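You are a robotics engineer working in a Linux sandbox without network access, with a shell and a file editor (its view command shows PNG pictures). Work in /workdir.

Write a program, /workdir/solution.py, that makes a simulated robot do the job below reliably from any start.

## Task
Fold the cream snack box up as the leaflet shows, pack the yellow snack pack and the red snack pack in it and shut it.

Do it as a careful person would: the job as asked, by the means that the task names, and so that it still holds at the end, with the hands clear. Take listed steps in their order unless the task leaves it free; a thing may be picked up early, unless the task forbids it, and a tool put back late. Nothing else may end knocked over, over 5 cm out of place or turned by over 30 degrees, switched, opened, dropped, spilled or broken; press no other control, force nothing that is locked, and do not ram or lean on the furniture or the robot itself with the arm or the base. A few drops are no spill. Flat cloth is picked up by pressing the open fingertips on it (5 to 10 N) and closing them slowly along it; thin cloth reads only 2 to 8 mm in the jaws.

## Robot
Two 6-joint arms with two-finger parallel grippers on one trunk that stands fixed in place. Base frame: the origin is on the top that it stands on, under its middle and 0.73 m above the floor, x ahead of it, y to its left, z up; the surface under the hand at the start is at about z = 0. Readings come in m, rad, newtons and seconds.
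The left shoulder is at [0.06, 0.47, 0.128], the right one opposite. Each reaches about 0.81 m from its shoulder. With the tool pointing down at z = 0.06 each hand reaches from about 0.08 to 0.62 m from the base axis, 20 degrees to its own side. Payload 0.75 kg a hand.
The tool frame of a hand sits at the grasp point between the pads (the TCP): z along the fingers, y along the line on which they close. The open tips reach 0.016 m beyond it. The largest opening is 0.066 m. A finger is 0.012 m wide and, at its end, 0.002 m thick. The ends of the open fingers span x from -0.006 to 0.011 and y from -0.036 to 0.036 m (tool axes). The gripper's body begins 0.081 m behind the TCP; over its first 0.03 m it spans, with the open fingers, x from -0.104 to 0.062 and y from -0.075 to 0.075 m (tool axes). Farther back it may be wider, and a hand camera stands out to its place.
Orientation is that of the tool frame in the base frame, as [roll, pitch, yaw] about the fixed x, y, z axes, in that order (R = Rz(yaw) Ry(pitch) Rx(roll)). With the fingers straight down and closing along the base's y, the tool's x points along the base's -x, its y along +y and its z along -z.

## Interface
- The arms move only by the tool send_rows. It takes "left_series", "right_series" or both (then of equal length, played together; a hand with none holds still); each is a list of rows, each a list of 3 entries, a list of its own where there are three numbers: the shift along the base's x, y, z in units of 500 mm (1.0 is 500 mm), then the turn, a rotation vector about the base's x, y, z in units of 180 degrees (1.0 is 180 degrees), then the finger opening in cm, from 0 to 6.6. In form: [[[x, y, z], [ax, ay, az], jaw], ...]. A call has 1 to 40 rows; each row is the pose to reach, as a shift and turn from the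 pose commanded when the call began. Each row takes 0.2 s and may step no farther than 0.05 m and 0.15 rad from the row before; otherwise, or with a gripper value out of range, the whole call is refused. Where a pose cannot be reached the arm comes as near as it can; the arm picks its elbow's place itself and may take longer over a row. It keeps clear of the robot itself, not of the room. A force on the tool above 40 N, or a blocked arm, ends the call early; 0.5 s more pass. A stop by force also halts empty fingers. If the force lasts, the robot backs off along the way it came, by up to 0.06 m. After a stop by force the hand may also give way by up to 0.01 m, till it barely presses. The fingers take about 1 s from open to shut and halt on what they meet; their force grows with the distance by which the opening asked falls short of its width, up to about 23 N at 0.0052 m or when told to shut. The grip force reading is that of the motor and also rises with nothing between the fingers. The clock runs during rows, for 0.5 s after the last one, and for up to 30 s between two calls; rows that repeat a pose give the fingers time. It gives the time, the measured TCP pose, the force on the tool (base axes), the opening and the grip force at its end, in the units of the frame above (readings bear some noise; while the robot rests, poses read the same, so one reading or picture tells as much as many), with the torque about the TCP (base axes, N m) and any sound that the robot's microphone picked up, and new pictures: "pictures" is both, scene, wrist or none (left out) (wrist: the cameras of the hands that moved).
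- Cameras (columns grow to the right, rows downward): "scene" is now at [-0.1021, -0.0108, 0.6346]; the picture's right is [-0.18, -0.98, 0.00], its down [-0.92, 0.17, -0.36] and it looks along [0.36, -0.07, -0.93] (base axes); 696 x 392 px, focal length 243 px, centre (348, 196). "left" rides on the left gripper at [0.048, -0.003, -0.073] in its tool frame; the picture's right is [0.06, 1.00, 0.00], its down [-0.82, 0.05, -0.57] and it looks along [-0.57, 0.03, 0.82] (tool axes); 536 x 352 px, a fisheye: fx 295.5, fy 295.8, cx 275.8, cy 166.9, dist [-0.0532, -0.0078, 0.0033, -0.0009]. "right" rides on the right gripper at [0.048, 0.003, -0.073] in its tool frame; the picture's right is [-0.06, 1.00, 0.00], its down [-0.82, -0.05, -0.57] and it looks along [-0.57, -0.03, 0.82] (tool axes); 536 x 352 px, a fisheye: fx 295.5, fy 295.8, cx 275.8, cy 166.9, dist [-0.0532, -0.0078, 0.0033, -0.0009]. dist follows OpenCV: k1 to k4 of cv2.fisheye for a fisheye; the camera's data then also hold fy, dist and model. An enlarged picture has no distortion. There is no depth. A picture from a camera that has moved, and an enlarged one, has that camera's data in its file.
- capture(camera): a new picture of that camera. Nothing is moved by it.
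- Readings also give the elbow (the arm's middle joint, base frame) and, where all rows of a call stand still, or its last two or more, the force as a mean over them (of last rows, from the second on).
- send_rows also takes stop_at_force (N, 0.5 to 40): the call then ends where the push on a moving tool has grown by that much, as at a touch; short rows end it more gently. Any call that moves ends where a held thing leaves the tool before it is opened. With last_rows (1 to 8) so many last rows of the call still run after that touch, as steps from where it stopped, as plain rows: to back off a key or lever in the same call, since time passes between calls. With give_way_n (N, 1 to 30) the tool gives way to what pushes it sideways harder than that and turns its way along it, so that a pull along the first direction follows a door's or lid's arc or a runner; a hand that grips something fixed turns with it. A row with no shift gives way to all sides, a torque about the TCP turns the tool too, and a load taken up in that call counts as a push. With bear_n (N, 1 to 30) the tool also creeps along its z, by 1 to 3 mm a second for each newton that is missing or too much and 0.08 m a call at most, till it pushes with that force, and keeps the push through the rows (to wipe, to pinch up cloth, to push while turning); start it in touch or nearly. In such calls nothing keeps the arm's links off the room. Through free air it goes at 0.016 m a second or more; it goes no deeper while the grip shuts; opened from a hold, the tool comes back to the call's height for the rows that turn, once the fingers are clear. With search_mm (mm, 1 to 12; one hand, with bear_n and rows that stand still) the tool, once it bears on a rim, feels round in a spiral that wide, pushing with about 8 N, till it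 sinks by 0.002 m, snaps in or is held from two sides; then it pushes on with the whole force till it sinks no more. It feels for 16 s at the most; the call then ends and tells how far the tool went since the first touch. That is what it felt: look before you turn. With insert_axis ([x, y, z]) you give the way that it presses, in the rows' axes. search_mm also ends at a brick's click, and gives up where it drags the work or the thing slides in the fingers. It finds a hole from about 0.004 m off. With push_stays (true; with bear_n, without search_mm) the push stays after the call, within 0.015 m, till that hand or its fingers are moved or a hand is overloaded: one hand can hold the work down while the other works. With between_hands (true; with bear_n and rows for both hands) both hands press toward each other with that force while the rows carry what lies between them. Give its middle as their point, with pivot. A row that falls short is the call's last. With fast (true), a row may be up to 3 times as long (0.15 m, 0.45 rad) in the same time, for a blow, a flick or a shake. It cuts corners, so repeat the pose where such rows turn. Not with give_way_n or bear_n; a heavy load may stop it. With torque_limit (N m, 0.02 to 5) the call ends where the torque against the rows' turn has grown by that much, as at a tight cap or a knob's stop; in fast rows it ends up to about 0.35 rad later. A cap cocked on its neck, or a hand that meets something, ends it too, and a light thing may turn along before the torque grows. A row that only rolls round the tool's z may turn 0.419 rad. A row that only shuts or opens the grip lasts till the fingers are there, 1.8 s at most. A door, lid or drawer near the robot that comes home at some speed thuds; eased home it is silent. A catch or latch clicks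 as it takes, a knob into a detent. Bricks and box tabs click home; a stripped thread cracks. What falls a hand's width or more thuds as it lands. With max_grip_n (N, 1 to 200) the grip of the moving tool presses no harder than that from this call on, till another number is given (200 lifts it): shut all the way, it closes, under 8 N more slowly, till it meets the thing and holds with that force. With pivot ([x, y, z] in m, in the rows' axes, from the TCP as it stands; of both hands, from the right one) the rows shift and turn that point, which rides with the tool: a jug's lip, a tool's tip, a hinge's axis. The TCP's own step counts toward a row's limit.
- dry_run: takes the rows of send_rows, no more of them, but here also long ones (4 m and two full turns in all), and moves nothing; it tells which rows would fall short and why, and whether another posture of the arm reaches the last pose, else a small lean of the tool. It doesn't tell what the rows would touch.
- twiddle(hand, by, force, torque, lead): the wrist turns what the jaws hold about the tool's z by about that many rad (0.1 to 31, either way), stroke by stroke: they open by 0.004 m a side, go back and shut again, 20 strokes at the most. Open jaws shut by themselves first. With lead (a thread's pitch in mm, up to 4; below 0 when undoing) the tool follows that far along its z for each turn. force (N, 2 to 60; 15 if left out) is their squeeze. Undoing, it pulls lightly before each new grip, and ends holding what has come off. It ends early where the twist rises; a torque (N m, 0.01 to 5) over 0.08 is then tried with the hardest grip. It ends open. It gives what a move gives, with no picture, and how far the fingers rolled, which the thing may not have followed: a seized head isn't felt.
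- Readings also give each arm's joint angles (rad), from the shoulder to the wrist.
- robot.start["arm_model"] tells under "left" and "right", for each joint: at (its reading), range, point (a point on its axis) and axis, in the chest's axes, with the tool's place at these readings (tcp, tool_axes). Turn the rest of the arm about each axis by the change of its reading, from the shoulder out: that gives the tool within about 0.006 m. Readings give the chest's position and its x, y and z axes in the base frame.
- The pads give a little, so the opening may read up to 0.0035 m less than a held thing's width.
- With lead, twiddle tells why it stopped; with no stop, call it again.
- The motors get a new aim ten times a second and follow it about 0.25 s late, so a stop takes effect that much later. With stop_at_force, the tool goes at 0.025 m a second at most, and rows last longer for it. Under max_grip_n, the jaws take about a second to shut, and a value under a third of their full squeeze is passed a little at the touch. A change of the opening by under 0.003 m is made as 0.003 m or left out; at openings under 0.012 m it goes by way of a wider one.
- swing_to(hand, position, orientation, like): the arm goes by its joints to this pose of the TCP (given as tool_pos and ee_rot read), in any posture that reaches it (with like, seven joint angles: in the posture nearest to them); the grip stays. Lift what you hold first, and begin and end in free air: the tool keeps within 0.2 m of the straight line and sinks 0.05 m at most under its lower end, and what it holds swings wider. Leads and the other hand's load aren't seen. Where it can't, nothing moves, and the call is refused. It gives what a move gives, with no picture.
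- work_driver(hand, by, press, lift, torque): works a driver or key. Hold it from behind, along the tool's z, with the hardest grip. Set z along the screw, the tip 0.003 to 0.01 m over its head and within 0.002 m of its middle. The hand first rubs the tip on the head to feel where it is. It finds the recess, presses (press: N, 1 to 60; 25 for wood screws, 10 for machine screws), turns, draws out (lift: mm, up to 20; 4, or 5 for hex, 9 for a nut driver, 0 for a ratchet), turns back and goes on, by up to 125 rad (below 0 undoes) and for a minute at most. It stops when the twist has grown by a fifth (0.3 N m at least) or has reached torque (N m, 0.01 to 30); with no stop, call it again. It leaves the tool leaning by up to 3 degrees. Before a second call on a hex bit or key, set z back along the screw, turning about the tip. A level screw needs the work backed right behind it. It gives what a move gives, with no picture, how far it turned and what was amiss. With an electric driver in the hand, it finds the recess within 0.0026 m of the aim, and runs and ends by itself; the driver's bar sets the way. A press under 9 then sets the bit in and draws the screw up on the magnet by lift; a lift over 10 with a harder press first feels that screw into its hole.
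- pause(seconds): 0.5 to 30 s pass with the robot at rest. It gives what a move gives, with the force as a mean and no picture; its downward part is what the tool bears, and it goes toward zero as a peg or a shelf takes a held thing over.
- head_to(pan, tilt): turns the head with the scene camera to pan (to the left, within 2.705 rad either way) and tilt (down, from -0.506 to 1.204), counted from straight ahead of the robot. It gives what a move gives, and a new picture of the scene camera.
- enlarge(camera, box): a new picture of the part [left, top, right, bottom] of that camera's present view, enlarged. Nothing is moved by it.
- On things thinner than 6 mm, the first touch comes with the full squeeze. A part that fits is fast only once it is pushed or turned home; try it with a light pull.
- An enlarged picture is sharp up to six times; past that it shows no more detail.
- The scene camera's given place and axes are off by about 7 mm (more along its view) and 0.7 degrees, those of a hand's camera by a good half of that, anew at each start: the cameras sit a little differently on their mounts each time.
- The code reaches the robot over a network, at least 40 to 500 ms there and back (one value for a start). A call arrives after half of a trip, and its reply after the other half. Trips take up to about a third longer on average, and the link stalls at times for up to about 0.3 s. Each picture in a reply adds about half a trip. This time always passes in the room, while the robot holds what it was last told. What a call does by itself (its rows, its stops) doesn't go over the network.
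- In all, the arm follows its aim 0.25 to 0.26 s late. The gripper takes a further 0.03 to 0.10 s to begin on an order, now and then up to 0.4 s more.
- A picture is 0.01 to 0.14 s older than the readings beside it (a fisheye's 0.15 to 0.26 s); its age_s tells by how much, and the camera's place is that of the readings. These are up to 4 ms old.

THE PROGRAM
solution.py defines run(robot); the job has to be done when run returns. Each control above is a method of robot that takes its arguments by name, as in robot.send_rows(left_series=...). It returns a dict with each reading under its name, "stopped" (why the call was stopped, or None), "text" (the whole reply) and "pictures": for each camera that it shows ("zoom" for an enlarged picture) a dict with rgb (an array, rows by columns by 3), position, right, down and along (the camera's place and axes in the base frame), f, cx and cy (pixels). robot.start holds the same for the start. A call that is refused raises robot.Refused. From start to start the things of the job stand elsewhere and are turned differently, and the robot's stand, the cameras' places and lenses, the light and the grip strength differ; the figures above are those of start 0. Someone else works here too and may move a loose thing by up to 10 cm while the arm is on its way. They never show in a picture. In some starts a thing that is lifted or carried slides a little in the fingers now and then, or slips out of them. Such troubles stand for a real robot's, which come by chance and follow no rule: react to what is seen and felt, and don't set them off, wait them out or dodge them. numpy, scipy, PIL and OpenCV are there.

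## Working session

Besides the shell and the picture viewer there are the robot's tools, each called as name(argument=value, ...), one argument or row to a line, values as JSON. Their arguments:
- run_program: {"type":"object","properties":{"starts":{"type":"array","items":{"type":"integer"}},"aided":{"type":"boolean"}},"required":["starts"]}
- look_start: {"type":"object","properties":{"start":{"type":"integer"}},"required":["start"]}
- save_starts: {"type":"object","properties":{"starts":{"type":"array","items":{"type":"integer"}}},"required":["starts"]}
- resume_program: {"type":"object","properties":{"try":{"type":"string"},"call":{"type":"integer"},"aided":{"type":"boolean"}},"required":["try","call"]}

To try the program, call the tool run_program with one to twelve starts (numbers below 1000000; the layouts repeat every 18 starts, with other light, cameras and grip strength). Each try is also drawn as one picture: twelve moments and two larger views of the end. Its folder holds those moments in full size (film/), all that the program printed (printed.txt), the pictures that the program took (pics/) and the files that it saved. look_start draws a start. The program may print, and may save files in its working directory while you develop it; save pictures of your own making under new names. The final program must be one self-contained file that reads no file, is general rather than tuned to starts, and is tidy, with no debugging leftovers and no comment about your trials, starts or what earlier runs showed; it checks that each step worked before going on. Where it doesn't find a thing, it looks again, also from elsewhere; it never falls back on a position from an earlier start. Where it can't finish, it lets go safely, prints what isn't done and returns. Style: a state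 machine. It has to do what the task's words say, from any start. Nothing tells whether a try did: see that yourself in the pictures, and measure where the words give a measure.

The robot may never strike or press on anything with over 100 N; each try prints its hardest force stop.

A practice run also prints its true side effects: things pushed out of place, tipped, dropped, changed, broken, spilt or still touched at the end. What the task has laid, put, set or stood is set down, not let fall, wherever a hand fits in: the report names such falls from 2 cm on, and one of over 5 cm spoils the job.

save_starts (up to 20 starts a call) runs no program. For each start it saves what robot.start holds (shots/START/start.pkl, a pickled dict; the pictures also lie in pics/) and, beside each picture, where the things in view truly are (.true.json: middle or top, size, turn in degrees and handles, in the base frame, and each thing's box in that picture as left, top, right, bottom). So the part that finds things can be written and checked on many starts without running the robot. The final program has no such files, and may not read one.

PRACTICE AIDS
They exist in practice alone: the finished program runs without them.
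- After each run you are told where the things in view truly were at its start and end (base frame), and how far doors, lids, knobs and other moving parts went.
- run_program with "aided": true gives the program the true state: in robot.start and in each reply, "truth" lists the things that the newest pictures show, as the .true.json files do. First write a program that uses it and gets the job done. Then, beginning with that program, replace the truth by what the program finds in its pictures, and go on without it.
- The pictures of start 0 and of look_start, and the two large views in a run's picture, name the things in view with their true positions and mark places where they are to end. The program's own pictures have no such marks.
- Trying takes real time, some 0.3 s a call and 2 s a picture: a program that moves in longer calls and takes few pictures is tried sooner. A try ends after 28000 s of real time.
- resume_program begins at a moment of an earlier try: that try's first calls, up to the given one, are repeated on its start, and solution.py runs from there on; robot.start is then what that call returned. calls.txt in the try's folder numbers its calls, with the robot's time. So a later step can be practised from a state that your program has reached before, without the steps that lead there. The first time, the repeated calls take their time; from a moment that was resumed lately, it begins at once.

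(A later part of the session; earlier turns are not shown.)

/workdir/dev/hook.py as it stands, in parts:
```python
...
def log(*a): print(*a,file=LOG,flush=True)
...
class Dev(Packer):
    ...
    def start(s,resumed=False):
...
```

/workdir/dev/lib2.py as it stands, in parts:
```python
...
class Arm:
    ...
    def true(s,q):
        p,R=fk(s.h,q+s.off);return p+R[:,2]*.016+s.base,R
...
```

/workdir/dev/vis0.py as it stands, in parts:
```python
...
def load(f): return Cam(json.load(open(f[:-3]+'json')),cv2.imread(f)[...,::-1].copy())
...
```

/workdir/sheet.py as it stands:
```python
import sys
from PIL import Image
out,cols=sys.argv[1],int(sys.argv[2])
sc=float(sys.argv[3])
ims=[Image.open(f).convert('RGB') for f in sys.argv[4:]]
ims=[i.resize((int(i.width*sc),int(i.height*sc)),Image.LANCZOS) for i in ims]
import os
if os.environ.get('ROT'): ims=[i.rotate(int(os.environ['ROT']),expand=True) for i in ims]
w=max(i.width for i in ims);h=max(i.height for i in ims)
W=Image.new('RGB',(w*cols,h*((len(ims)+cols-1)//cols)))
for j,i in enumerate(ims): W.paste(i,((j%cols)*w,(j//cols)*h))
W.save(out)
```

run_program(
  starts=[4,5,8,13,14,15],
  aided=true,
)

```text
start 4: the program ran to its end; ended at 6 s after 7 calls; force stops 0; side effects: none; picture: runs/074_start4/film.png
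truly, at the start (base frame, m): cream snack box middle [0.031, -0.185, 0.002], turned 145.0 degrees; yellow snack pack middle [0.014, 0.284, 0.02], turned -63.0 degrees; cream snack box inside top [0.03, -0.187, 0.003], turned 145.0 degrees; red snack pack middle [0.06, 0.202, 0.02], turned -59.0 degrees; box leaflet middle [0.409, -0.081, 0.133], turned -87.0 degrees; cream snack box left side middle [0.129, -0.255, 0.002], turned to -0.0 degrees (shut 90.0, open 0.0); cream snack box left front ear middle [0.194, -0.163, 0.002], turned to -0.0 degrees (shut 90.0, open 0.0); cream snack box left back ear middle [0.065, -0.346, 0.002], turned to 0.0 degrees (shut 90.0, open 0.0); cream snack box front wall middle [0.096, -0.094, 0.002], turned to -0.0 degrees (shut 90.0, open 0.0); cream snack box wall top middle [0.113, -0.07, 0.002], turned to -0.0 degrees (shut 90.0, open 0.0); cream snack box left lid wing middle [-0.008, -0.43, 0.002], turned to 0.0 degrees (shut 90.0, open 0.0); cream snack box inner wall middle [0.129, -0.047, 0.002], turned to -0.0 degrees (shut 90.0, open 0.0)
truly, at the end (base frame, m): cream snack box middle [0.031, -0.185, 0.002], turned 145.0 degrees; yellow snack pack middle [0.014, 0.284, 0.02], turned -63.0 degrees; cream snack box inside top [0.03, -0.187, 0.003], turned 145.0 degrees; red snack pack middle [0.06, 0.202, 0.02], turned -59.0 degrees
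truly, parts that move: cream snack box left side turns from 90 (shut) to 0 (open) degrees: -0 at the start, -0 to -0 on the way, -0 at the end; cream snack box left front ear turns from 90 (shut) to 0 (open) degrees: -0 at the start, -0 to -0 on the way, -0 at the end; cream snack box left back ear turns from 90 (shut) to 0 (open) degrees: 0 at the start, 0 to 0 on the way, 0 at the end; cream snack box front wall turns from 90 (shut) to 0 (open) degrees: -0 at the start, -0 to -0 on the way, -0 at the end; cream snack box wall top turns from 90 (shut) to 0 (open) degrees: -0 at the start, -0 to -0 on the way, -0 at the end; cream snack box left lid wing turns from 90 (shut) to 0 (open) degrees: 0 at the start, 0 to 0 on the way, 0 at the end; cream snack box inner wall turns from 90 (shut) to 0 (open) degrees: -0 at the start, -0 to -0 on the way, -0 at the end

start 5: the program ran to its end; ended at 10 s after 7 calls; force stops 0; side effects: none; picture: runs/074_start5/film.png
truly, at the start (base frame, m): cream snack box middle [0.124, 0.232, 0.002], turned -20.0 degrees; yellow snack pack middle [0.207, -0.164, 0.02], turned -150.0 degrees; cream snack box inside top [0.124, 0.234, 0.003], turned -20.0 degrees; red snack pack middle [0.128, -0.214, 0.02], turned -146.0 degrees; cream snack box right front ear middle [0.198, 0.086, 0.002], turned to -0.0 degrees (shut 90.0, open 0.0); cream snack box right side middle [0.236, 0.192, 0.002], turned to 0.0 degrees (shut 90.0, open 0.0); small board middle [0.168, -0.189, 0.005], turned -148.0 degrees; cream snack box inner wall middle [0.066, 0.073, 0.002], turned to -0.0 degrees (shut 90.0, open 0.0); cream snack box wall top middle [0.075, 0.1, 0.002], turned to -0.0 degrees (shut 90.0, open 0.0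); cream snack box right back ear middle [0.274, 0.297, 0.002], turned to 0.0 degrees (shut 90.0, open 0.0); cream snack box front wall middle [0.085, 0.127, 0.002], turned to -0.0 degrees (shut 90.0, open 0.0); cream snack box right lid wing middle [0.303, 0.404, 0.002], turned to 0.0 degrees (shut 90.0, open 0.0); cream snack box back wall middle [0.162, 0.338, 0.002], turned to -0.0 degrees (shut 90.0, open 0.0); cream snack box lid middle [0.199, 0.438, 0.002], turned to 0.0 degrees (shut 90.0, open 0.0); cream snack box lid flap middle [0.234, 0.535, 0.002], turned to 0.0 degrees (shut 90.0, open 0.0); cream snack box left back ear middle [0.05, 0.378, 0.002], turned to 0.0 degrees (shut 90.0, open 0.0)
truly, at the end (base frame, m): cream snack box middle [0.124, 0.232, 0.002], turned -20.0 degrees; yellow snack pack middle [0.207, -0.164, 0.02], turned -150.0 degrees; cream snack box inside top [0.124, 0.234, 0.003], turned -20.0 degrees; red snack pack middle [0.128, -0.214, 0.02], turned -146.0 degrees; cream snack box right lid wing middle [0.303, 0.404, 0.002], turned to 0.0 degrees (shut 90.0, open 0.0); cream snack box lid flap middle [0.234, 0.535, 0.002], turned to 0.0 degrees (shut 90.0, open 0.0); cream snack box lid middle [0.199, 0.438, 0.002], turned to 0.0 degrees (shut 90.0, open 0.0); cream snack box right back ear middle [0.274, 0.297, 0.002], turned to 0.0 degrees (shut 90.0, open 0.0); cream snack box back wall middle [0.162, 0.338, 0.002], turned to -0.0 degrees (shut 90.0, open 0.0); cream snack box right side middle [0.236, 0.192, 0.002], turned to 0.0 degrees (shut 90.0, open 0.0)
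truly, parts that move: cream snack box right front ear turns from 90 (shut) to 0 (open) degrees: -0 at the start, -0 to -0 on the way, -0 at the end; cream snack box right side turns from 90 (shut) to 0 (open) degrees: 0 at the start, 0 to 0 on the way, 0 at the end; cream snack box inner wall turns from 90 (shut) to 0 (open) degrees: -0 at the start, -0 to -0 on the way, -0 at the end; cream snack box wall top turns from 90 (shut) to 0 (open) degrees: -0 at the start, -0 to -0 on the way, -0 at the end; cream snack box right back ear turns from 90 (shut) to 0 (open) degrees: 0 at the start, 0 to 0 on the way, 0 at the end; cream snack box front wall turns from 90 (shut) to 0 (open) degrees: -0 at the start, -0 to -0 on the way, -0 at the end; cream snack box right lid wing turns from 90 (shut) to 0 (open) degrees: 0 at the start, 0 to 0 on the way, 0 at the end; cream snack box back wall turns from 90 (shut) to 0 (open) degrees: -0 at the start, -0 to -0 on the way, -0 at the end

start 8: the program ran to its end; ended at 11 s after 7 calls; force stops 0; side effects: none; picture: runs/074_start8/film.png
truly, at the start (base frame, m): cream snack box middle [0.218, 0.135, 0.002], turned 9.0 degrees; yellow snack pack middle [0.112, -0.227, 0.02], turned 19.0 degrees; cream snack box inside top [0.218, 0.136, 0.003], turned 9.0 degrees; red snack pack middle [0.2, -0.194, 0.02], turned 23.0 degrees; cream snack box right front ear middle [0.354, 0.043, 0.002], turned to -0.0 degrees (shut 90.0, open 0.0); cream snack box right side middle [0.336, 0.154, 0.002], turned to 0.0 degrees (shut 90.0, open 0.0); cream snack box front wall middle [0.236, 0.024, 0.002], turned to -0.0 degrees (shut 90.0, open 0.0); cream snack box wall top middle [0.241, -0.005, 0.002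], turned to -0.0 degrees (shut 90.0, open 0.0); cream snack box inner wall middle [0.246, -0.033, 0.002], turned to -0.0 degrees (shut 90.0, open 0.0); cream snack box right back ear middle [0.317, 0.265, 0.002], turned to 0.0 degrees (shut 90.0, open 0.0); cream snack box left front ear middle [0.119, 0.004, 0.002], turned to -0.0 degrees (shut 90.0, open 0.0); cream snack box back wall middle [0.199, 0.245, 0.002], turned to -0.0 degrees (shut 90.0, open 0.0); small board middle [0.156, -0.211, 0.005], turned 21.0 degrees; cream snack box left side middle [0.1, 0.115, 0.002], turned to 0.0 degrees (shut 90.0, open 0.0); cream snack box left back ear middle [0.082, 0.225, 0.002], turned to 0.0 degrees (shut 90.0, open 0.0); cream snack box right lid wing middle [0.289, 0.372, 0.002], turned to 0.0 degrees (shut 90.0, open 0.0)
truly, at the end (base frame, m): cream snack box middle [0.218, 0.135, 0.002], turned 9.0 degrees; yellow snack pack middle [0.112, -0.227, 0.02], turned 19.0 degrees; cream snack box inside top [0.218, 0.136, 0.003], turned 9.0 degrees; red snack pack middle [0.2, -0.194, 0.02], turned 23.0 degrees; cream snack box right lid wing middle [0.289, 0.372, 0.002], turned to 0.0 degrees (shut 90.0, open 0.0); cream snack box right back ear middle [0.317, 0.265, 0.002], turned to 0.0 degrees (shut 90.0, open 0.0); cream snack box lid flap middle [0.165, 0.452, 0.002], turned to 0.0 degrees (shut 90.0, open 0.0); cream snack box lid middle [0.182, 0.351, 0.002], turned to 0.0 degrees (shut 90.0, open 0.0); cream snack box back wall middle [0.199, 0.245, 0.002], turned to -0.0 degrees (shut 90.0, open 0.0); cream snack box right side middle [0.336, 0.154, 0.002], turned to 0.0 degrees (shut 90.0, open 0.0)
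truly, parts that move: cream snack box right front ear turns from 90 (shut) to 0 (open) degrees: -0 at the start, -0 to -0 on the way, -0 at the end; cream snack box right side turns from 90 (shut) to 0 (open) degrees: 0 at the start, 0 to 0 on the way, 0 at the end; cream snack box front wall turns from 90 (shut) to 0 (open) degrees: -0 at the start, -0 to -0 on the way, -0 at the end; cream snack box wall top turns from 90 (shut) to 0 (open) degrees: -0 at the start, -0 to -0 on the way, -0 at the end; cream snack box inner wall turns from 90 (shut) to 0 (open) degrees: -0 at the start, -0 to -0 on the way, -0 at the end; cream snack box right back ear turns from 90 (shut) to 0 (open) degrees: 0 at the start, 0 to 0 on the way, 0 at the end; cream snack box left front ear turns from 90 (shut) to 0 (open) degrees: -0 at the start, -0 to -0 on the way, -0 at the end; cream snack box back wall turns from 90 (shut) to 0 (open) degrees: -0 at the start, -0 to -0 on the way, -0 at the end

start 13: the program ran to its end; ended at 6 s after 7 calls; force stops 0; side effects: none; picture: runs/074_start13/film.png
truly, at the start (base frame, m): cream snack box middle [0.095, -0.253, 0.002], turned -168.0 degrees; yellow snack pack middle [0.159, 0.133, 0.02], turned 54.0 degrees; cream snack box inside top [0.095, -0.255, 0.003], turned -168.0 degrees; red snack pack middle [0.211, 0.211, 0.02], turned 58.0 degrees; cream snack box left lid wing middle [0.247, -0.449, 0.002], turned to 0.0 degrees (shut 90.0, open 0.0); box leaflet middle [0.381, -0.262, 0.133], turned -90.0 degrees; cream snack box left back ear middle [0.234, -0.338, 0.002], turned to 0.0 degrees (shut 90.0, open 0.0); cream snack box lid flap middle [0.16, -0.568, 0.002], turned to 0.0 degrees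 (shut 90.0, open 0.0); cream snack box lid middle [0.139, -0.468, 0.002], turned to 0.0 degrees (shut 90.0, open 0.0); cream snack box back wall middle [0.117, -0.363, 0.002], turned to -0.0 degrees (shut 90.0, open 0.0); cream snack box left side middle [0.212, -0.229, 0.002], turned to 0.0 degrees (shut 90.0, open 0.0)
truly, at the end (base frame, m): cream snack box middle [0.095, -0.253, 0.002], turned -168.0 degrees; yellow snack pack middle [0.159, 0.133, 0.02], turned 54.0 degrees; cream snack box inside top [0.095, -0.255, 0.003], turned -168.0 degrees; red snack pack middle [0.211, 0.211, 0.02], turned 58.0 degrees; box leaflet middle [0.381, -0.262, 0.133], turned -90.0 degrees; cream snack box left lid wing middle [0.247, -0.449, 0.002], turned to 0.0 degrees (shut 90.0, open 0.0); cream snack box left back ear middle [0.234, -0.338, 0.002], turned to 0.0 degrees (shut 90.0, open 0.0); cream snack box lid flap middle [0.16, -0.568, 0.002], turned to 0.0 degrees (shut 90.0, open 0.0); cream snack box lid middle [0.139, -0.468, 0.002], turned to 0.0 degrees (shut 90.0, open 0.0); cream snack box back wall middle [0.117, -0.363, 0.002], turned to -0.0 degrees (shut 90.0, open 0.0); cream snack box left side middle [0.212, -0.229, 0.002], turned to 0.0 degrees (shut 90.0, open 0.0)
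truly, parts that move: cream snack box left lid wing turns from 90 (shut) to 0 (open) degrees: 0 at the start, 0 to 0 on the way, 0 at the end; cream snack box left back ear turns from 90 (shut) to 0 (open) degrees: 0 at the start, 0 to 0 on the way, 0 at the end; cream snack box lid flap turns from 90 (shut) to 0 (open) degrees: 0 at the start, 0 to 0 on the way, 0 at the end; cream snack box lid turns from 90 (shut) to 0 (open) degrees: 0 at the start, 0 to 0 on the way, 0 at the end; cream snack box back wall turns from 90 (shut) to 0 (open) degrees: -0 at the start, -0 to -0 on the way, -0 at the end; cream snack box left side turns from 90 (shut) to 0 (open) degrees: 0 at the start, 0 to 0 on the way, 0 at the end

start 14: the program ran to its end; ended at 10 s after 7 calls; force stops 0; side effects: none; picture: runs/074_start14/film.png
truly, at the start (base frame, m): cream snack box middle [0.188, 0.069, 0.002], turned -7.0 degrees; yellow snack pack middle [0.157, -0.205, 0.02], turned -82.0 degrees; cream snack box inside top [0.188, 0.071, 0.003], turned -7.0 degrees; red snack pack middle [0.174, -0.298, 0.02], turned -78.0 degrees; cream snack box right side middle [0.307, 0.054, 0.002], turned to 0.0 degrees (shut 90.0, open 0.0); cream snack box right front ear middle [0.292, -0.058, 0.002], turned to -0.0 degrees (shut 90.0, open 0.0); cream snack box right back ear middle [0.32, 0.165, 0.002], turned to 0.0 degrees (shut 90.0, open 0.0); cream snack box front wall middle [0.174, -0.043, 0.002], turned to -0.0 degrees (shut 90.0, open 0.0); cream snack box wall top middle [0.17, -0.071, 0.002], turned to -0.0 degrees (shut 90.0, open 0.0); cream snack box back wall middle [0.202, 0.18, 0.002], turned to -0.0 degrees (shut 90.0, open 0.0);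 cream snack box inner wall middle [0.167, -0.099, 0.002], turned to -0.0 degrees (shut 90.0, open 0.0); cream snack box right lid wing middle [0.324, 0.276, 0.002], turned to 0.0 degrees (shut 90.0, open 0.0); small board middle [0.165, -0.252, 0.005], turned -80.0 degrees; cream snack box left side middle [0.069, 0.084, 0.002], turned to 0.0 degrees (shut 90.0, open 0.0); cream snack box lid middle [0.215, 0.286, 0.002], turned to -0.0 degrees (shut 90.0, open 0.0); cream snack box left front ear middle [0.055, -0.028, 0.002], turned to -0.0 degrees (shut 90.0, open 0.0)
truly, at the end (base frame, m): cream snack box middle [0.188, 0.069, 0.002], turned -7.0 degrees; yellow snack pack middle [0.157, -0.205, 0.02], turned -82.0 degrees; cream snack box inside top [0.188, 0.071, 0.003], turned -7.0 degrees; red snack pack middle [0.174, -0.298, 0.02], turned -78.0 degrees; cream snack box lid flap middle [0.228, 0.388, 0.002], turned to 0.0 degrees (shut 90.0, open 0.0); cream snack box right lid wing middle [0.324, 0.276, 0.002], turned to 0.0 degrees (shut 90.0, open 0.0); cream snack box lid middle [0.215, 0.286, 0.002], turned to -0.0 degrees (shut 90.0, open 0.0); small board middle [0.165, -0.252, 0.005], turned -80.0 degrees; cream snack box right back ear middle [0.32, 0.165, 0.002], turned to 0.0 degrees (shut 90.0, open 0.0)
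truly, parts that move: cream snack box right side turns from 90 (shut) to 0 (open) degrees: 0 at the start, 0 to 0 on the way, 0 at the end; cream snack box right front ear turns from 90 (shut) to 0 (open) degrees: -0 at the start, -0 to -0 on the way, -0 at the end; cream snack box right back ear turns from 90 (shut) to 0 (open) degrees: 0 at the start, 0 to 0 on the way, 0 at the end; cream snack box front wall turns from 90 (shut) to 0 (open) degrees: -0 at the start, -0 to -0 on the way, -0 at the end; cream snack box wall top turns from 90 (shut) to 0 (open) degrees: -0 at the start, -0 to -0 on the way, -0 at the end; cream snack box back wall turns from 90 (shut) to 0 (open) degrees: -0 at the start, -0 to -0 on the way, -0 at the end; cream snack box inner wall turns from 90 (shut) to 0 (open) degrees: -0 at the start, -0 to -0 on the way, -0 at the end; cream snack box right lid wing turns from 90 (shut) to 0 (open) degrees: 0 at the start, 0 to 0 on the way, 0 at the end

start 15: the program ran to its end; ended at 6 s after 7 calls; force stops 0; side effects: none; picture: runs/074_start15/film.png
truly, at the start (base frame, m): cream snack box middle [0.115, -0.211, 0.002], turned 162.0 degrees; yellow snack pack middle [0.204, 0.141, 0.02], turned -58.0 degrees; cream snack box inside top [0.114, -0.213, 0.003], turned 162.0 degrees; red snack pack middle [0.256, 0.062, 0.02], turned -54.0 degrees; cream snack box left back ear middle [0.193, -0.355, 0.002], turned to 0.0 degrees (shut 90.0, open 0.0); cream snack box left side middle [0.228, -0.249, 0.002], turned to 0.0 degrees (shut 90.0, open 0.0); box leaflet middle [0.492, -0.193, 0.133], turned -85.0 degrees; cream snack box left lid wing middle [0.148, -0.457, 0.002], turned to 0.0 degrees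 (shut 90.0, open 0.0); cream snack box left front ear middle [0.264, -0.142, 0.002], turned to -0.0 degrees (shut 90.0, open 0.0); cream snack box back wall middle [0.079, -0.318, 0.002], turned to -0.0 degrees (shut 90.0, open 0.0); cream snack box lid middle [0.046, -0.42, 0.002], turned to 0.0 degrees (shut 90.0, open 0.0); cream snack box front wall middle [0.15, -0.105, 0.002], turned to -0.0 degrees (shut 90.0, open 0.0); cream snack box wall top middle [0.159, -0.078, 0.002], turned to -0.0 degrees (shut 90.0, open 0.0); cream snack box inner wall middle [0.168, -0.051, 0.002], turned to -0.0 degrees (shut 90.0, open 0.0); cream snack box right back ear middle [-0.034, -0.28, 0.002], turned to 0.0 degrees (shut 90.0, open 0.0); cream snack box right side middle [0.001, -0.174, 0.002], turned to 0.0 degrees (shut 90.0, open 0.0)
truly, at the end (base frame, m): cream snack box middle [0.115, -0.211, 0.002], turned 162.0 degrees; yellow snack pack middle [0.204, 0.141, 0.02], turned -58.0 degrees; cream snack box inside top [0.114, -0.213, 0.003], turned 162.0 degrees; red snack pack middle [0.256, 0.062, 0.02], turned -54.0 degrees; box leaflet middle [0.492, -0.193, 0.133], turned -85.0 degrees; cream snack box left back ear middle [0.193, -0.355, 0.002], turned to 0.0 degrees (shut 90.0, open 0.0); cream snack box left lid wing middle [0.148, -0.457, 0.002], turned to 0.0 degrees (shut 90.0, open 0.0); cream snack box left side middle [0.228, -0.249, 0.002], turned to 0.0 degrees (shut 90.0, open 0.0)
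truly, parts that move: cream snack box left back ear turns from 90 (shut) to 0 (open) degrees: 0 at the start, 0 to 0 on the way, 0 at the end; cream snack box left side turns from 90 (shut) to 0 (open) degrees: 0 at the start, 0 to 0 on the way, 0 at the end; cream snack box left lid wing turns from 90 (shut) to 0 (open) degrees: 0 at the start, 0 to 0 on the way, 0 at the end; cream snack box left front ear turns from 90 (shut) to 0 (open) degrees: -0 at the start, -0 to -0 on the way, -0 at the end; cream snack box back wall turns from 90 (shut) to 0 (open) degrees: -0 at the start, -0 to -0 on the way, -0 at the end; cream snack box lid turns from 90 (shut) to 0 (open) degrees: 0 at the start, 0 to 0 on the way, 0 at the end; cream snack box front wall turns from 90 (shut) to 0 (open) degrees: -0 at the start, -0 to -0 on the way, -0 at the end; cream snack box wall top turns from 90 (shut) to 0 (open) degrees: -0 at the start, -0 to -0 on the way, -0 at the end
```

```bash
cd /workdir; python3 - <<'E'
import pickle,cv2,numpy as np
ims=[pickle.load(open(f'runs/074_start{n}/data.pkl','rb'))['packs']['rgb'][:,130:570,::-1] for n in (4,5,8,13,14,15)]
cv2.imwrite('pics/a.png',np.vstack([np.hstack(ims[:3]),np.hstack(ims[3:])]))
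E
```

```text
(no output)
```

View /workdir/pics/a.png

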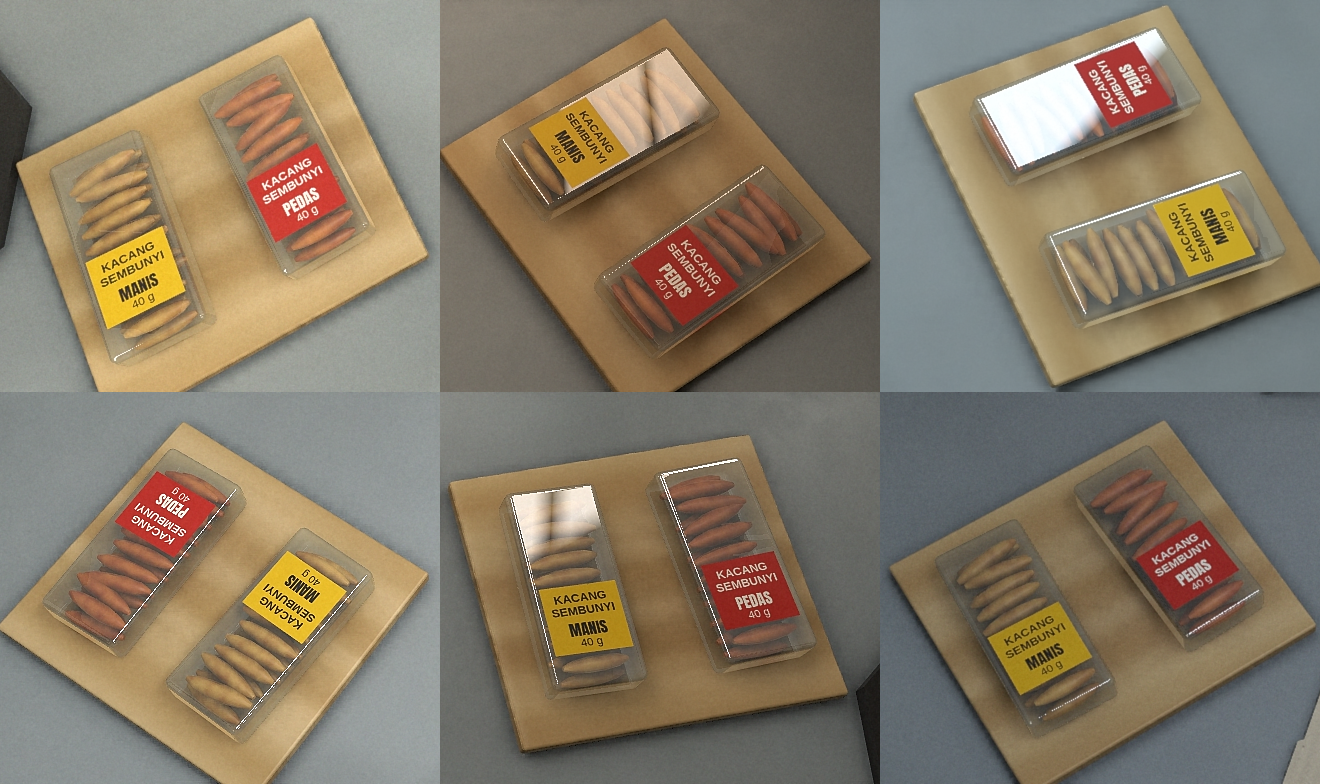

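```bash
cd /workdir; for r in 047 049 055 066; do ls runs/${r}_start6/pics/*zoom.png | tail -1; done; python3 sheet.py pics/a.png 2 1 $(for r in 047 049 055 066; do ls runs/${r}_start6/pics/*zoom.png | sort -V | tail -1; done); ls runs/066_start6/pics | tail -4
```

```text
runs/047_start6/pics/388_zoom.png
runs/049_start6/pics/508_zoom.png
runs/055_start6/pics/638_zoom.png
runs/066_start6/pics/899_zoom.png
899_zoom.json
899_zoom.png
905_scene.json
905_scene.png
```

View /workdir/pics/a.png

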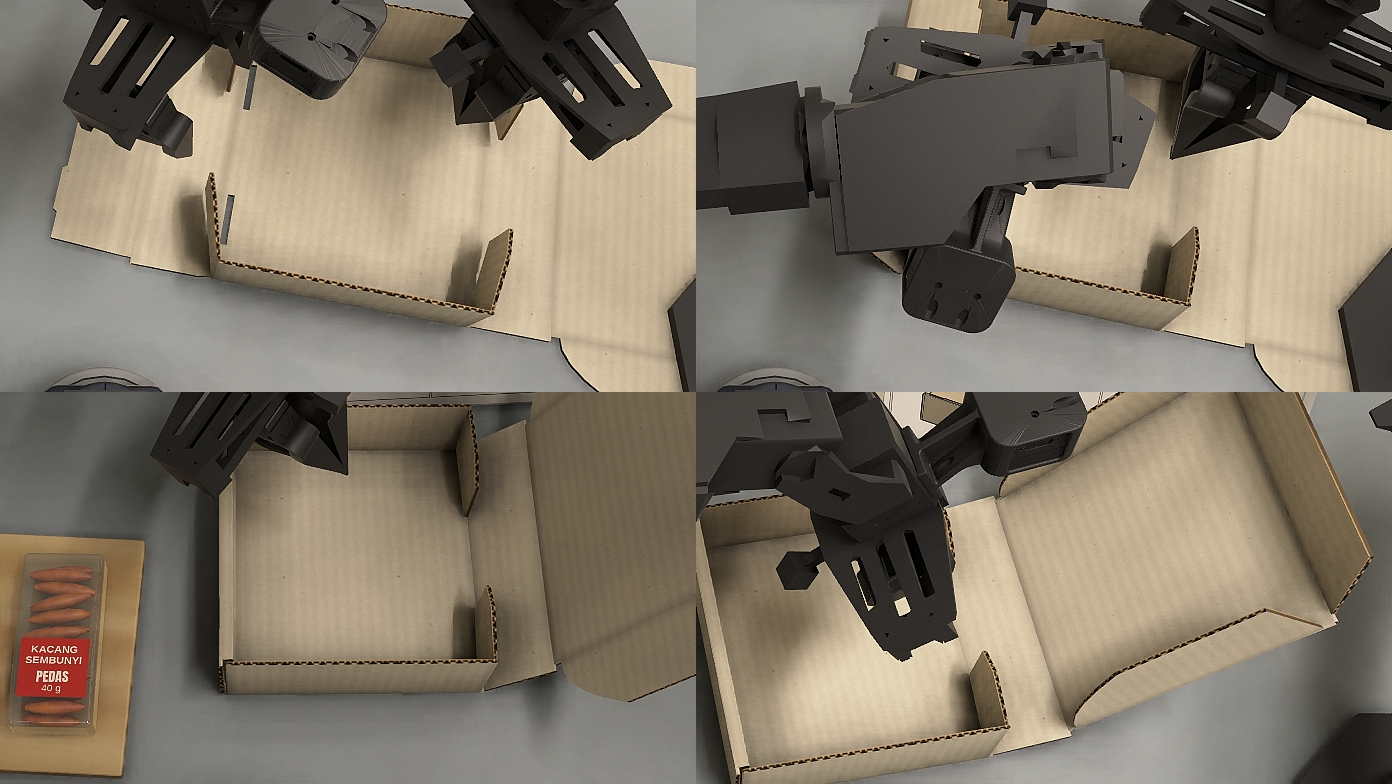

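```bash
cd /workdir; for e in 25 27 29 31 32; do echo "-- $e"; cat dev/e$e.py | cut -c1-260; done 2>/dev/null | head -90; python3 -c "
import pickle
D=pickle.load(open('runs/074_start5/data.pkl','rb'))
for k in ('scene','box'): print({a:b for a,b in D[k].items() if a!='rgb'},D[k]['rgb'].shape)
D=pickle.load(open('runs/011_start6/data.pkl','rb'));print(type(D),len(D),D[1].keys() if isinstance(D[1],dict) else [type(x) for x in D[1]])"
```

```text
-- 25
def run(robot):
    f=Dev(Rig(robot));f.preset(LS=81,RS=80);f.start(True)
    for name,s in (('left side',-1),('right side',1)):
        keys=[(60,),(149,)]
        f.box=f.box.bent({name:66})
        f.raise_up(f.tell(f.plan_raise([name],keys[1:],(-.045,0,.045),grid([-s*x for x in (-15,15,45)],(-50,0,50),(0,0)))),[name],keys[1:],((135,148),(8,10)),10,jam=20);f.look()
    for name in ('left back ear','right back ear'):
        f.fold_ear(f.tell(f.plan_ear(name)),name,145);f.look()
    f.drag(f.box.placed(.21,-.17,np.radians(165)));f.look()
    for name in ('left front ear','right front ear'):
        f.fold_ear(f.tell(f.plan_ear(name)),name,145);f.look()
-- 27
def run(robot):
    f=Dev(Rig(robot));f.preset(LS=88,RS=90,LF=-18,RF=-23,LB=-18,RB=-23);f.start(True);f.PARTS=1
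    for name in ('left back ear','right back ear'):
        f.fold_ear(f.tell(f.plan_ear(name)),name,157);f.look()
    f.drag(f.box.placed(.205,-.19,np.radians(165)));f.look()
    for name in ('left front ear','right front ear'):
        f.fold_ear(f.tell(f.plan_ear(name)),name,157);f.look()
    f.HIDE='LB RB'.split();f.PARTS=1
    for name,s in (('left side',-1),('right side',1)):
        keys=[(94,)]
        f.raise_up(f.tell(f.plan_raise([name],keys,(-.02,.02),grid([-s*x for x in (-15,15,45)],(-30,0,30),(0,0)))),[name],keys,((0,100),(4,4)),.5);f.look()
    sh=dict(zip(FRONT,(0,.45,.55)))
    spots=grid((-30,0,30),(-30,10,50),(0,10))
    f.lift(f.tell(f.plan_lift(sh,22,(0,),spots)),sh,22,24,3*MM);f.look()
    if sum(f.box.angles[n] for n in FRONT)<2.5: return
    keys=[(20,10,14),(60,10,14),(92,12,14)];f.PARTS=3
    f.raise_up(f.tell(f.plan_raise(FRONT,keys,(0,),spots)),FRONT,keys,((0,100),(4,4.5)),3,3*MM);f.look()
    if f.box.angles['front wall']<35: return
    f.roll(f.tell(f.plan_roll()));f.look()
-- 29
def run(robot):
    f=Dev(Rig(robot));f.preset(LS=88,RS=90,LF=94,RF=94,LB=88,RB=86,F=49,T=2.5,I=6.4);f.start(True)
    f.HIDE='LB RB LF RF LS RS'.split()
    plan=f.tell(f.plan_roll());_,_,pusher,upright,holder,*_=plan
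    outward,ways=-f.box.R@Y,[];S=list(zip(*f.rolled()))
    for box,bend,lean in S:
        R,inner,width=lean@upright,box['inner wall'],.056;r=np.interp(bend,(190,240),(.035,.041))
        for _ in range(3 if bend>170 else 0):
            p=behind_face(inner,0,r,finger(R,width,-outward));width-=short_of(box['front wall'],p,finger(R,width,outward))
        width=min(.056,width+np.interp(bend,(170,200),(.016,0)))
        force=inner.inner*np.interp(bend,(90,140,180),(1,6,7))*np.interp(bend,(185,205),(1,0))-Z*np.interp(bend,(185,205,245),(0,8,11))
        ways.append(Way(behind_face(inner,0,r,finger(R,width,-outward)),R,width,force))
    start=ways[0].p+outward*.012
    f.take_up(plan[:3]+(ways[0].R,)+plan[4:],start,.056);pusher.go(start)
    n=max(i for i,s in enumerate(S) if s[1]<246)
    pusher.move(ways[:n+1],step=None);f.note('roll',pusher)
    pusher.settle();f.note('settled',pusher)
    pusher.bias[:]=0;pusher.go(pusher.pose()[0],force=-Z*3);f.note('eased',pusher)
    pusher.go(width=0.);f.rig.call('pause',seconds=1);f.note('pinch',pusher)
    pusher.go(pusher.pose()[0]+outward*.002,upright);f.note('upright',pusher)
    for F in (8,14):
        pusher.go(pusher.pose()[0],force=-Z*F);f.note('down%d'%F,pusher)
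    if not f.rig.clicks:
        pusher.go(pusher.pose()[0],turn(f.box.R@X,-10)@upright,force=-Z*10);f.note('tilt',pusher)
    pusher.go(width=.03);f.note('open',pusher)
    f.leave(plan);f.look()
    f.rig.call('pause',seconds=10);log(f.zoom(half=60))
-- 31
def run(robot):
    f=Dev(Rig(robot));f.preset(LS=90,RS=90,LF=90,RF=90,LB=88,RB=86,F=90,T=80,I=99);f.start(True)
    f.HIDE='LB RB LF RF LS RS F T I'.split()
    names=['back wall','lid','lid flap'];keys=[(15,17,1),(50,22,1),(92,24,1),(92,45,1)]
    plan=f.tell(f.plan_raise(names,keys,(0,-.04,.04),grid((-30,0,30),(-50,-10),(0,-10))))
    f.PARTS=8
    f.raise_up(plan,names,keys,((0,100),(1.5,2)),3,short=.002,step=3,edgewise=4);f.look()
-- 32
def run(robot):
    f=Dev(Rig(robot));f.preset(LS=90,RS=90,LF=90,RF=90,LB=88,RB=86,F=90,T=80,I=99,B=42,L=21);f.start(True)
    f.HIDE='LB RB LF RF LS RS F T I'.split();f.PARTS=5;f.ZY=130
    for name in 'right lid wing','left lid wing':
        f.twist(f.tell(f.plan_twist(name,125)),name,125);f.look()
        f.crimp(f.tell(f.plan_crimp(name,160)),name,160);f.look()
{'position': array([-1.011e-01,  1.000e-04,  6.346e-01]), 'right': array([ 0.0013, -1.    ,  0.    ]), 'down': array([-0.932 , -0.0012, -0.3624]), 'along': array([ 3.624e-01,  5.000e-04, -9.320e-01]), 'f': 314.3, 'cx': 348.0, 'cy': 196.0, 'age_s': 0.023} (392, 696, 3)
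{'position': array([-1.011e-01,  1.000e-04,  6.346e-01]), 'right': array([ 0.0014, -1.    ,  0.    ]), 'down': array([-0.932 , -0.0013, -0.3624]), 'along': array([ 3.624e-01,  5.000e-04, -9.320e-01]), 'f': 658.8, 'cx': 637.3, 'cy': 199.1, 'age_s': 0.04} (392, 696, 3)
<class 'list'> 56 dict_keys(['h', 'r', 'pic', 'cmd', 'keys'])
```

```bash
cd /workdir; cat > dev/v1.py <<'E'
import pickle,json,glob,numpy as np,cv2
np.set_printoptions(precision=2,suppress=True,linewidth=200)
for n in range(18):
    T={}
    for f in glob.glob(f'shots/{n}/pics/*.true.json'):
        d=json.load(open(f));d=d if isinstance(d,list) else d.get('things',d)
        for t in d: T[t['name']]=t
    c=pickle.load(open(f'shots/{n}/start.pkl','rb'))['pictures']['scene'];im=cv2.blur(c['rgb'],(3,3)).astype(float)
    def col(P):
        d=np.array(P)-c['position'];u=np.array([c['cx'],c['cy']])+c['f']*np.stack([d@c['right'],d@c['down']],-1)/(d@c['along'])[...,None]
        u=np.clip(u,0,[695,391]).astype(int);return np.median(im[u[:,1],u[:,0]],0)
    g=np.array([(x,y,0) for x in np.arange(0,.3,.02) for y in np.arange(-.35,.35,.02)])
    tab=col(g);w=lambda v:np.log(v[0]/v[2])
    card=col(np.array(T['cream snack box']['centre'])+np.random.randn(30,3)*[.03,.03,0])
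    b=col((np.array(T['red snack pack']['centre'])+T['yellow snack pack']['centre'])/2+np.random.randn(9,3)*[.004,.004,0]-[0,0,.011])
    l=col(np.array(T['box leaflet']['centre'])+np.random.randn(30,3)*[0,.08,0]+[-.07,0,-.06]) if 'box leaflet' in T else tab
    print(n,'f',c['f'],'tab',tab,'%.2f'%w(tab),*['%s %.2f L%.2f'%(k,w(v)-w(tab),np.log(v[1]/tab[1])) for k,v in(('card',card),('board',b),('leaf',l))])
E
python3 dev/v1.py
```

```text
0 f 243.4 tab [164. 165. 168.] -0.02 card 0.18 L0.30 board 0.67 L-0.29 leaf 0.15 L0.28
1 f 281.1 tab [141. 142. 144.] -0.02 card 0.15 L0.32 board 0.54 L-0.22 leaf 0.14 L0.07
2 f 242.7 tab [136. 139. 138.] -0.01 card 0.19 L0.38 board 0.66 L-0.24 leaf 0.30 L0.16
3 f 299.3 tab [199. 190. 179.] 0.11 card 0.07 L0.27 board 0.50 L-0.17 leaf 0.17 L0.18
4 f 237.3 tab [163. 163. 156.] 0.04 card 0.13 L0.40 board 0.61 L-0.18 leaf 0.11 L0.21
5 f 314.3 tab [160. 145. 126.] 0.24 card 0.17 L0.17 board 0.52 L-0.36 leaf 0.00 L0.00
6 f 322.0 tab [185. 166. 143.] 0.26 card -0.00 L0.18 board 0.33 L-0.15 leaf 0.10 L-0.05
7 f 266.8 tab [186. 173. 169.] 0.10 card 0.08 L0.27 board 0.50 L-0.22 leaf 0.05 L0.11
8 f 279.3 tab [165. 163. 160.] 0.03 card 0.05 L0.36 board 0.37 L-0.03 leaf 0.00 L0.00
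9 f 235.6 tab [169. 161. 152.] 0.11 card 0.10 L0.32 board 0.51 L-0.05 leaf 0.03 L0.16
10 f 292.9 tab [143. 140. 133.] 0.07 card 0.18 L0.43 board 0.59 L-0.23 leaf 0.10 L0.27
11 f 309.6 tab [153. 159. 172.] -0.12 card 0.16 L0.39 board 0.54 L-0.16 leaf 0.09 L0.19
12 f 273.6 tab [163. 162. 164.] -0.01 card 0.16 L0.35 board 0.57 L-0.17 leaf 0.12 L0.20
13 f 265.8 tab [169. 170. 162.] 0.04 card 0.12 L0.33 board 0.52 L-0.16 leaf 0.05 L0.25
14 f 275.1 tab [152. 139. 125.] 0.20 card 0.07 L0.25 board 0.44 L-0.33 leaf 0.00 L0.00
15 f 291.5 tab [133. 126. 130.] 0.02 card 0.09 L0.37 board 0.51 L-0.11 leaf 0.14 L0.02
16 f 237.9 tab [149. 142. 136.] 0.09 card 0.17 L0.39 board 0.64 L-0.27 leaf 0.10 L0.36
17 f 276.3 tab [134. 135. 129.] 0.04 card 0.18 L0.36 board 0.62 L-0.15 leaf 0.07 L0.31
```

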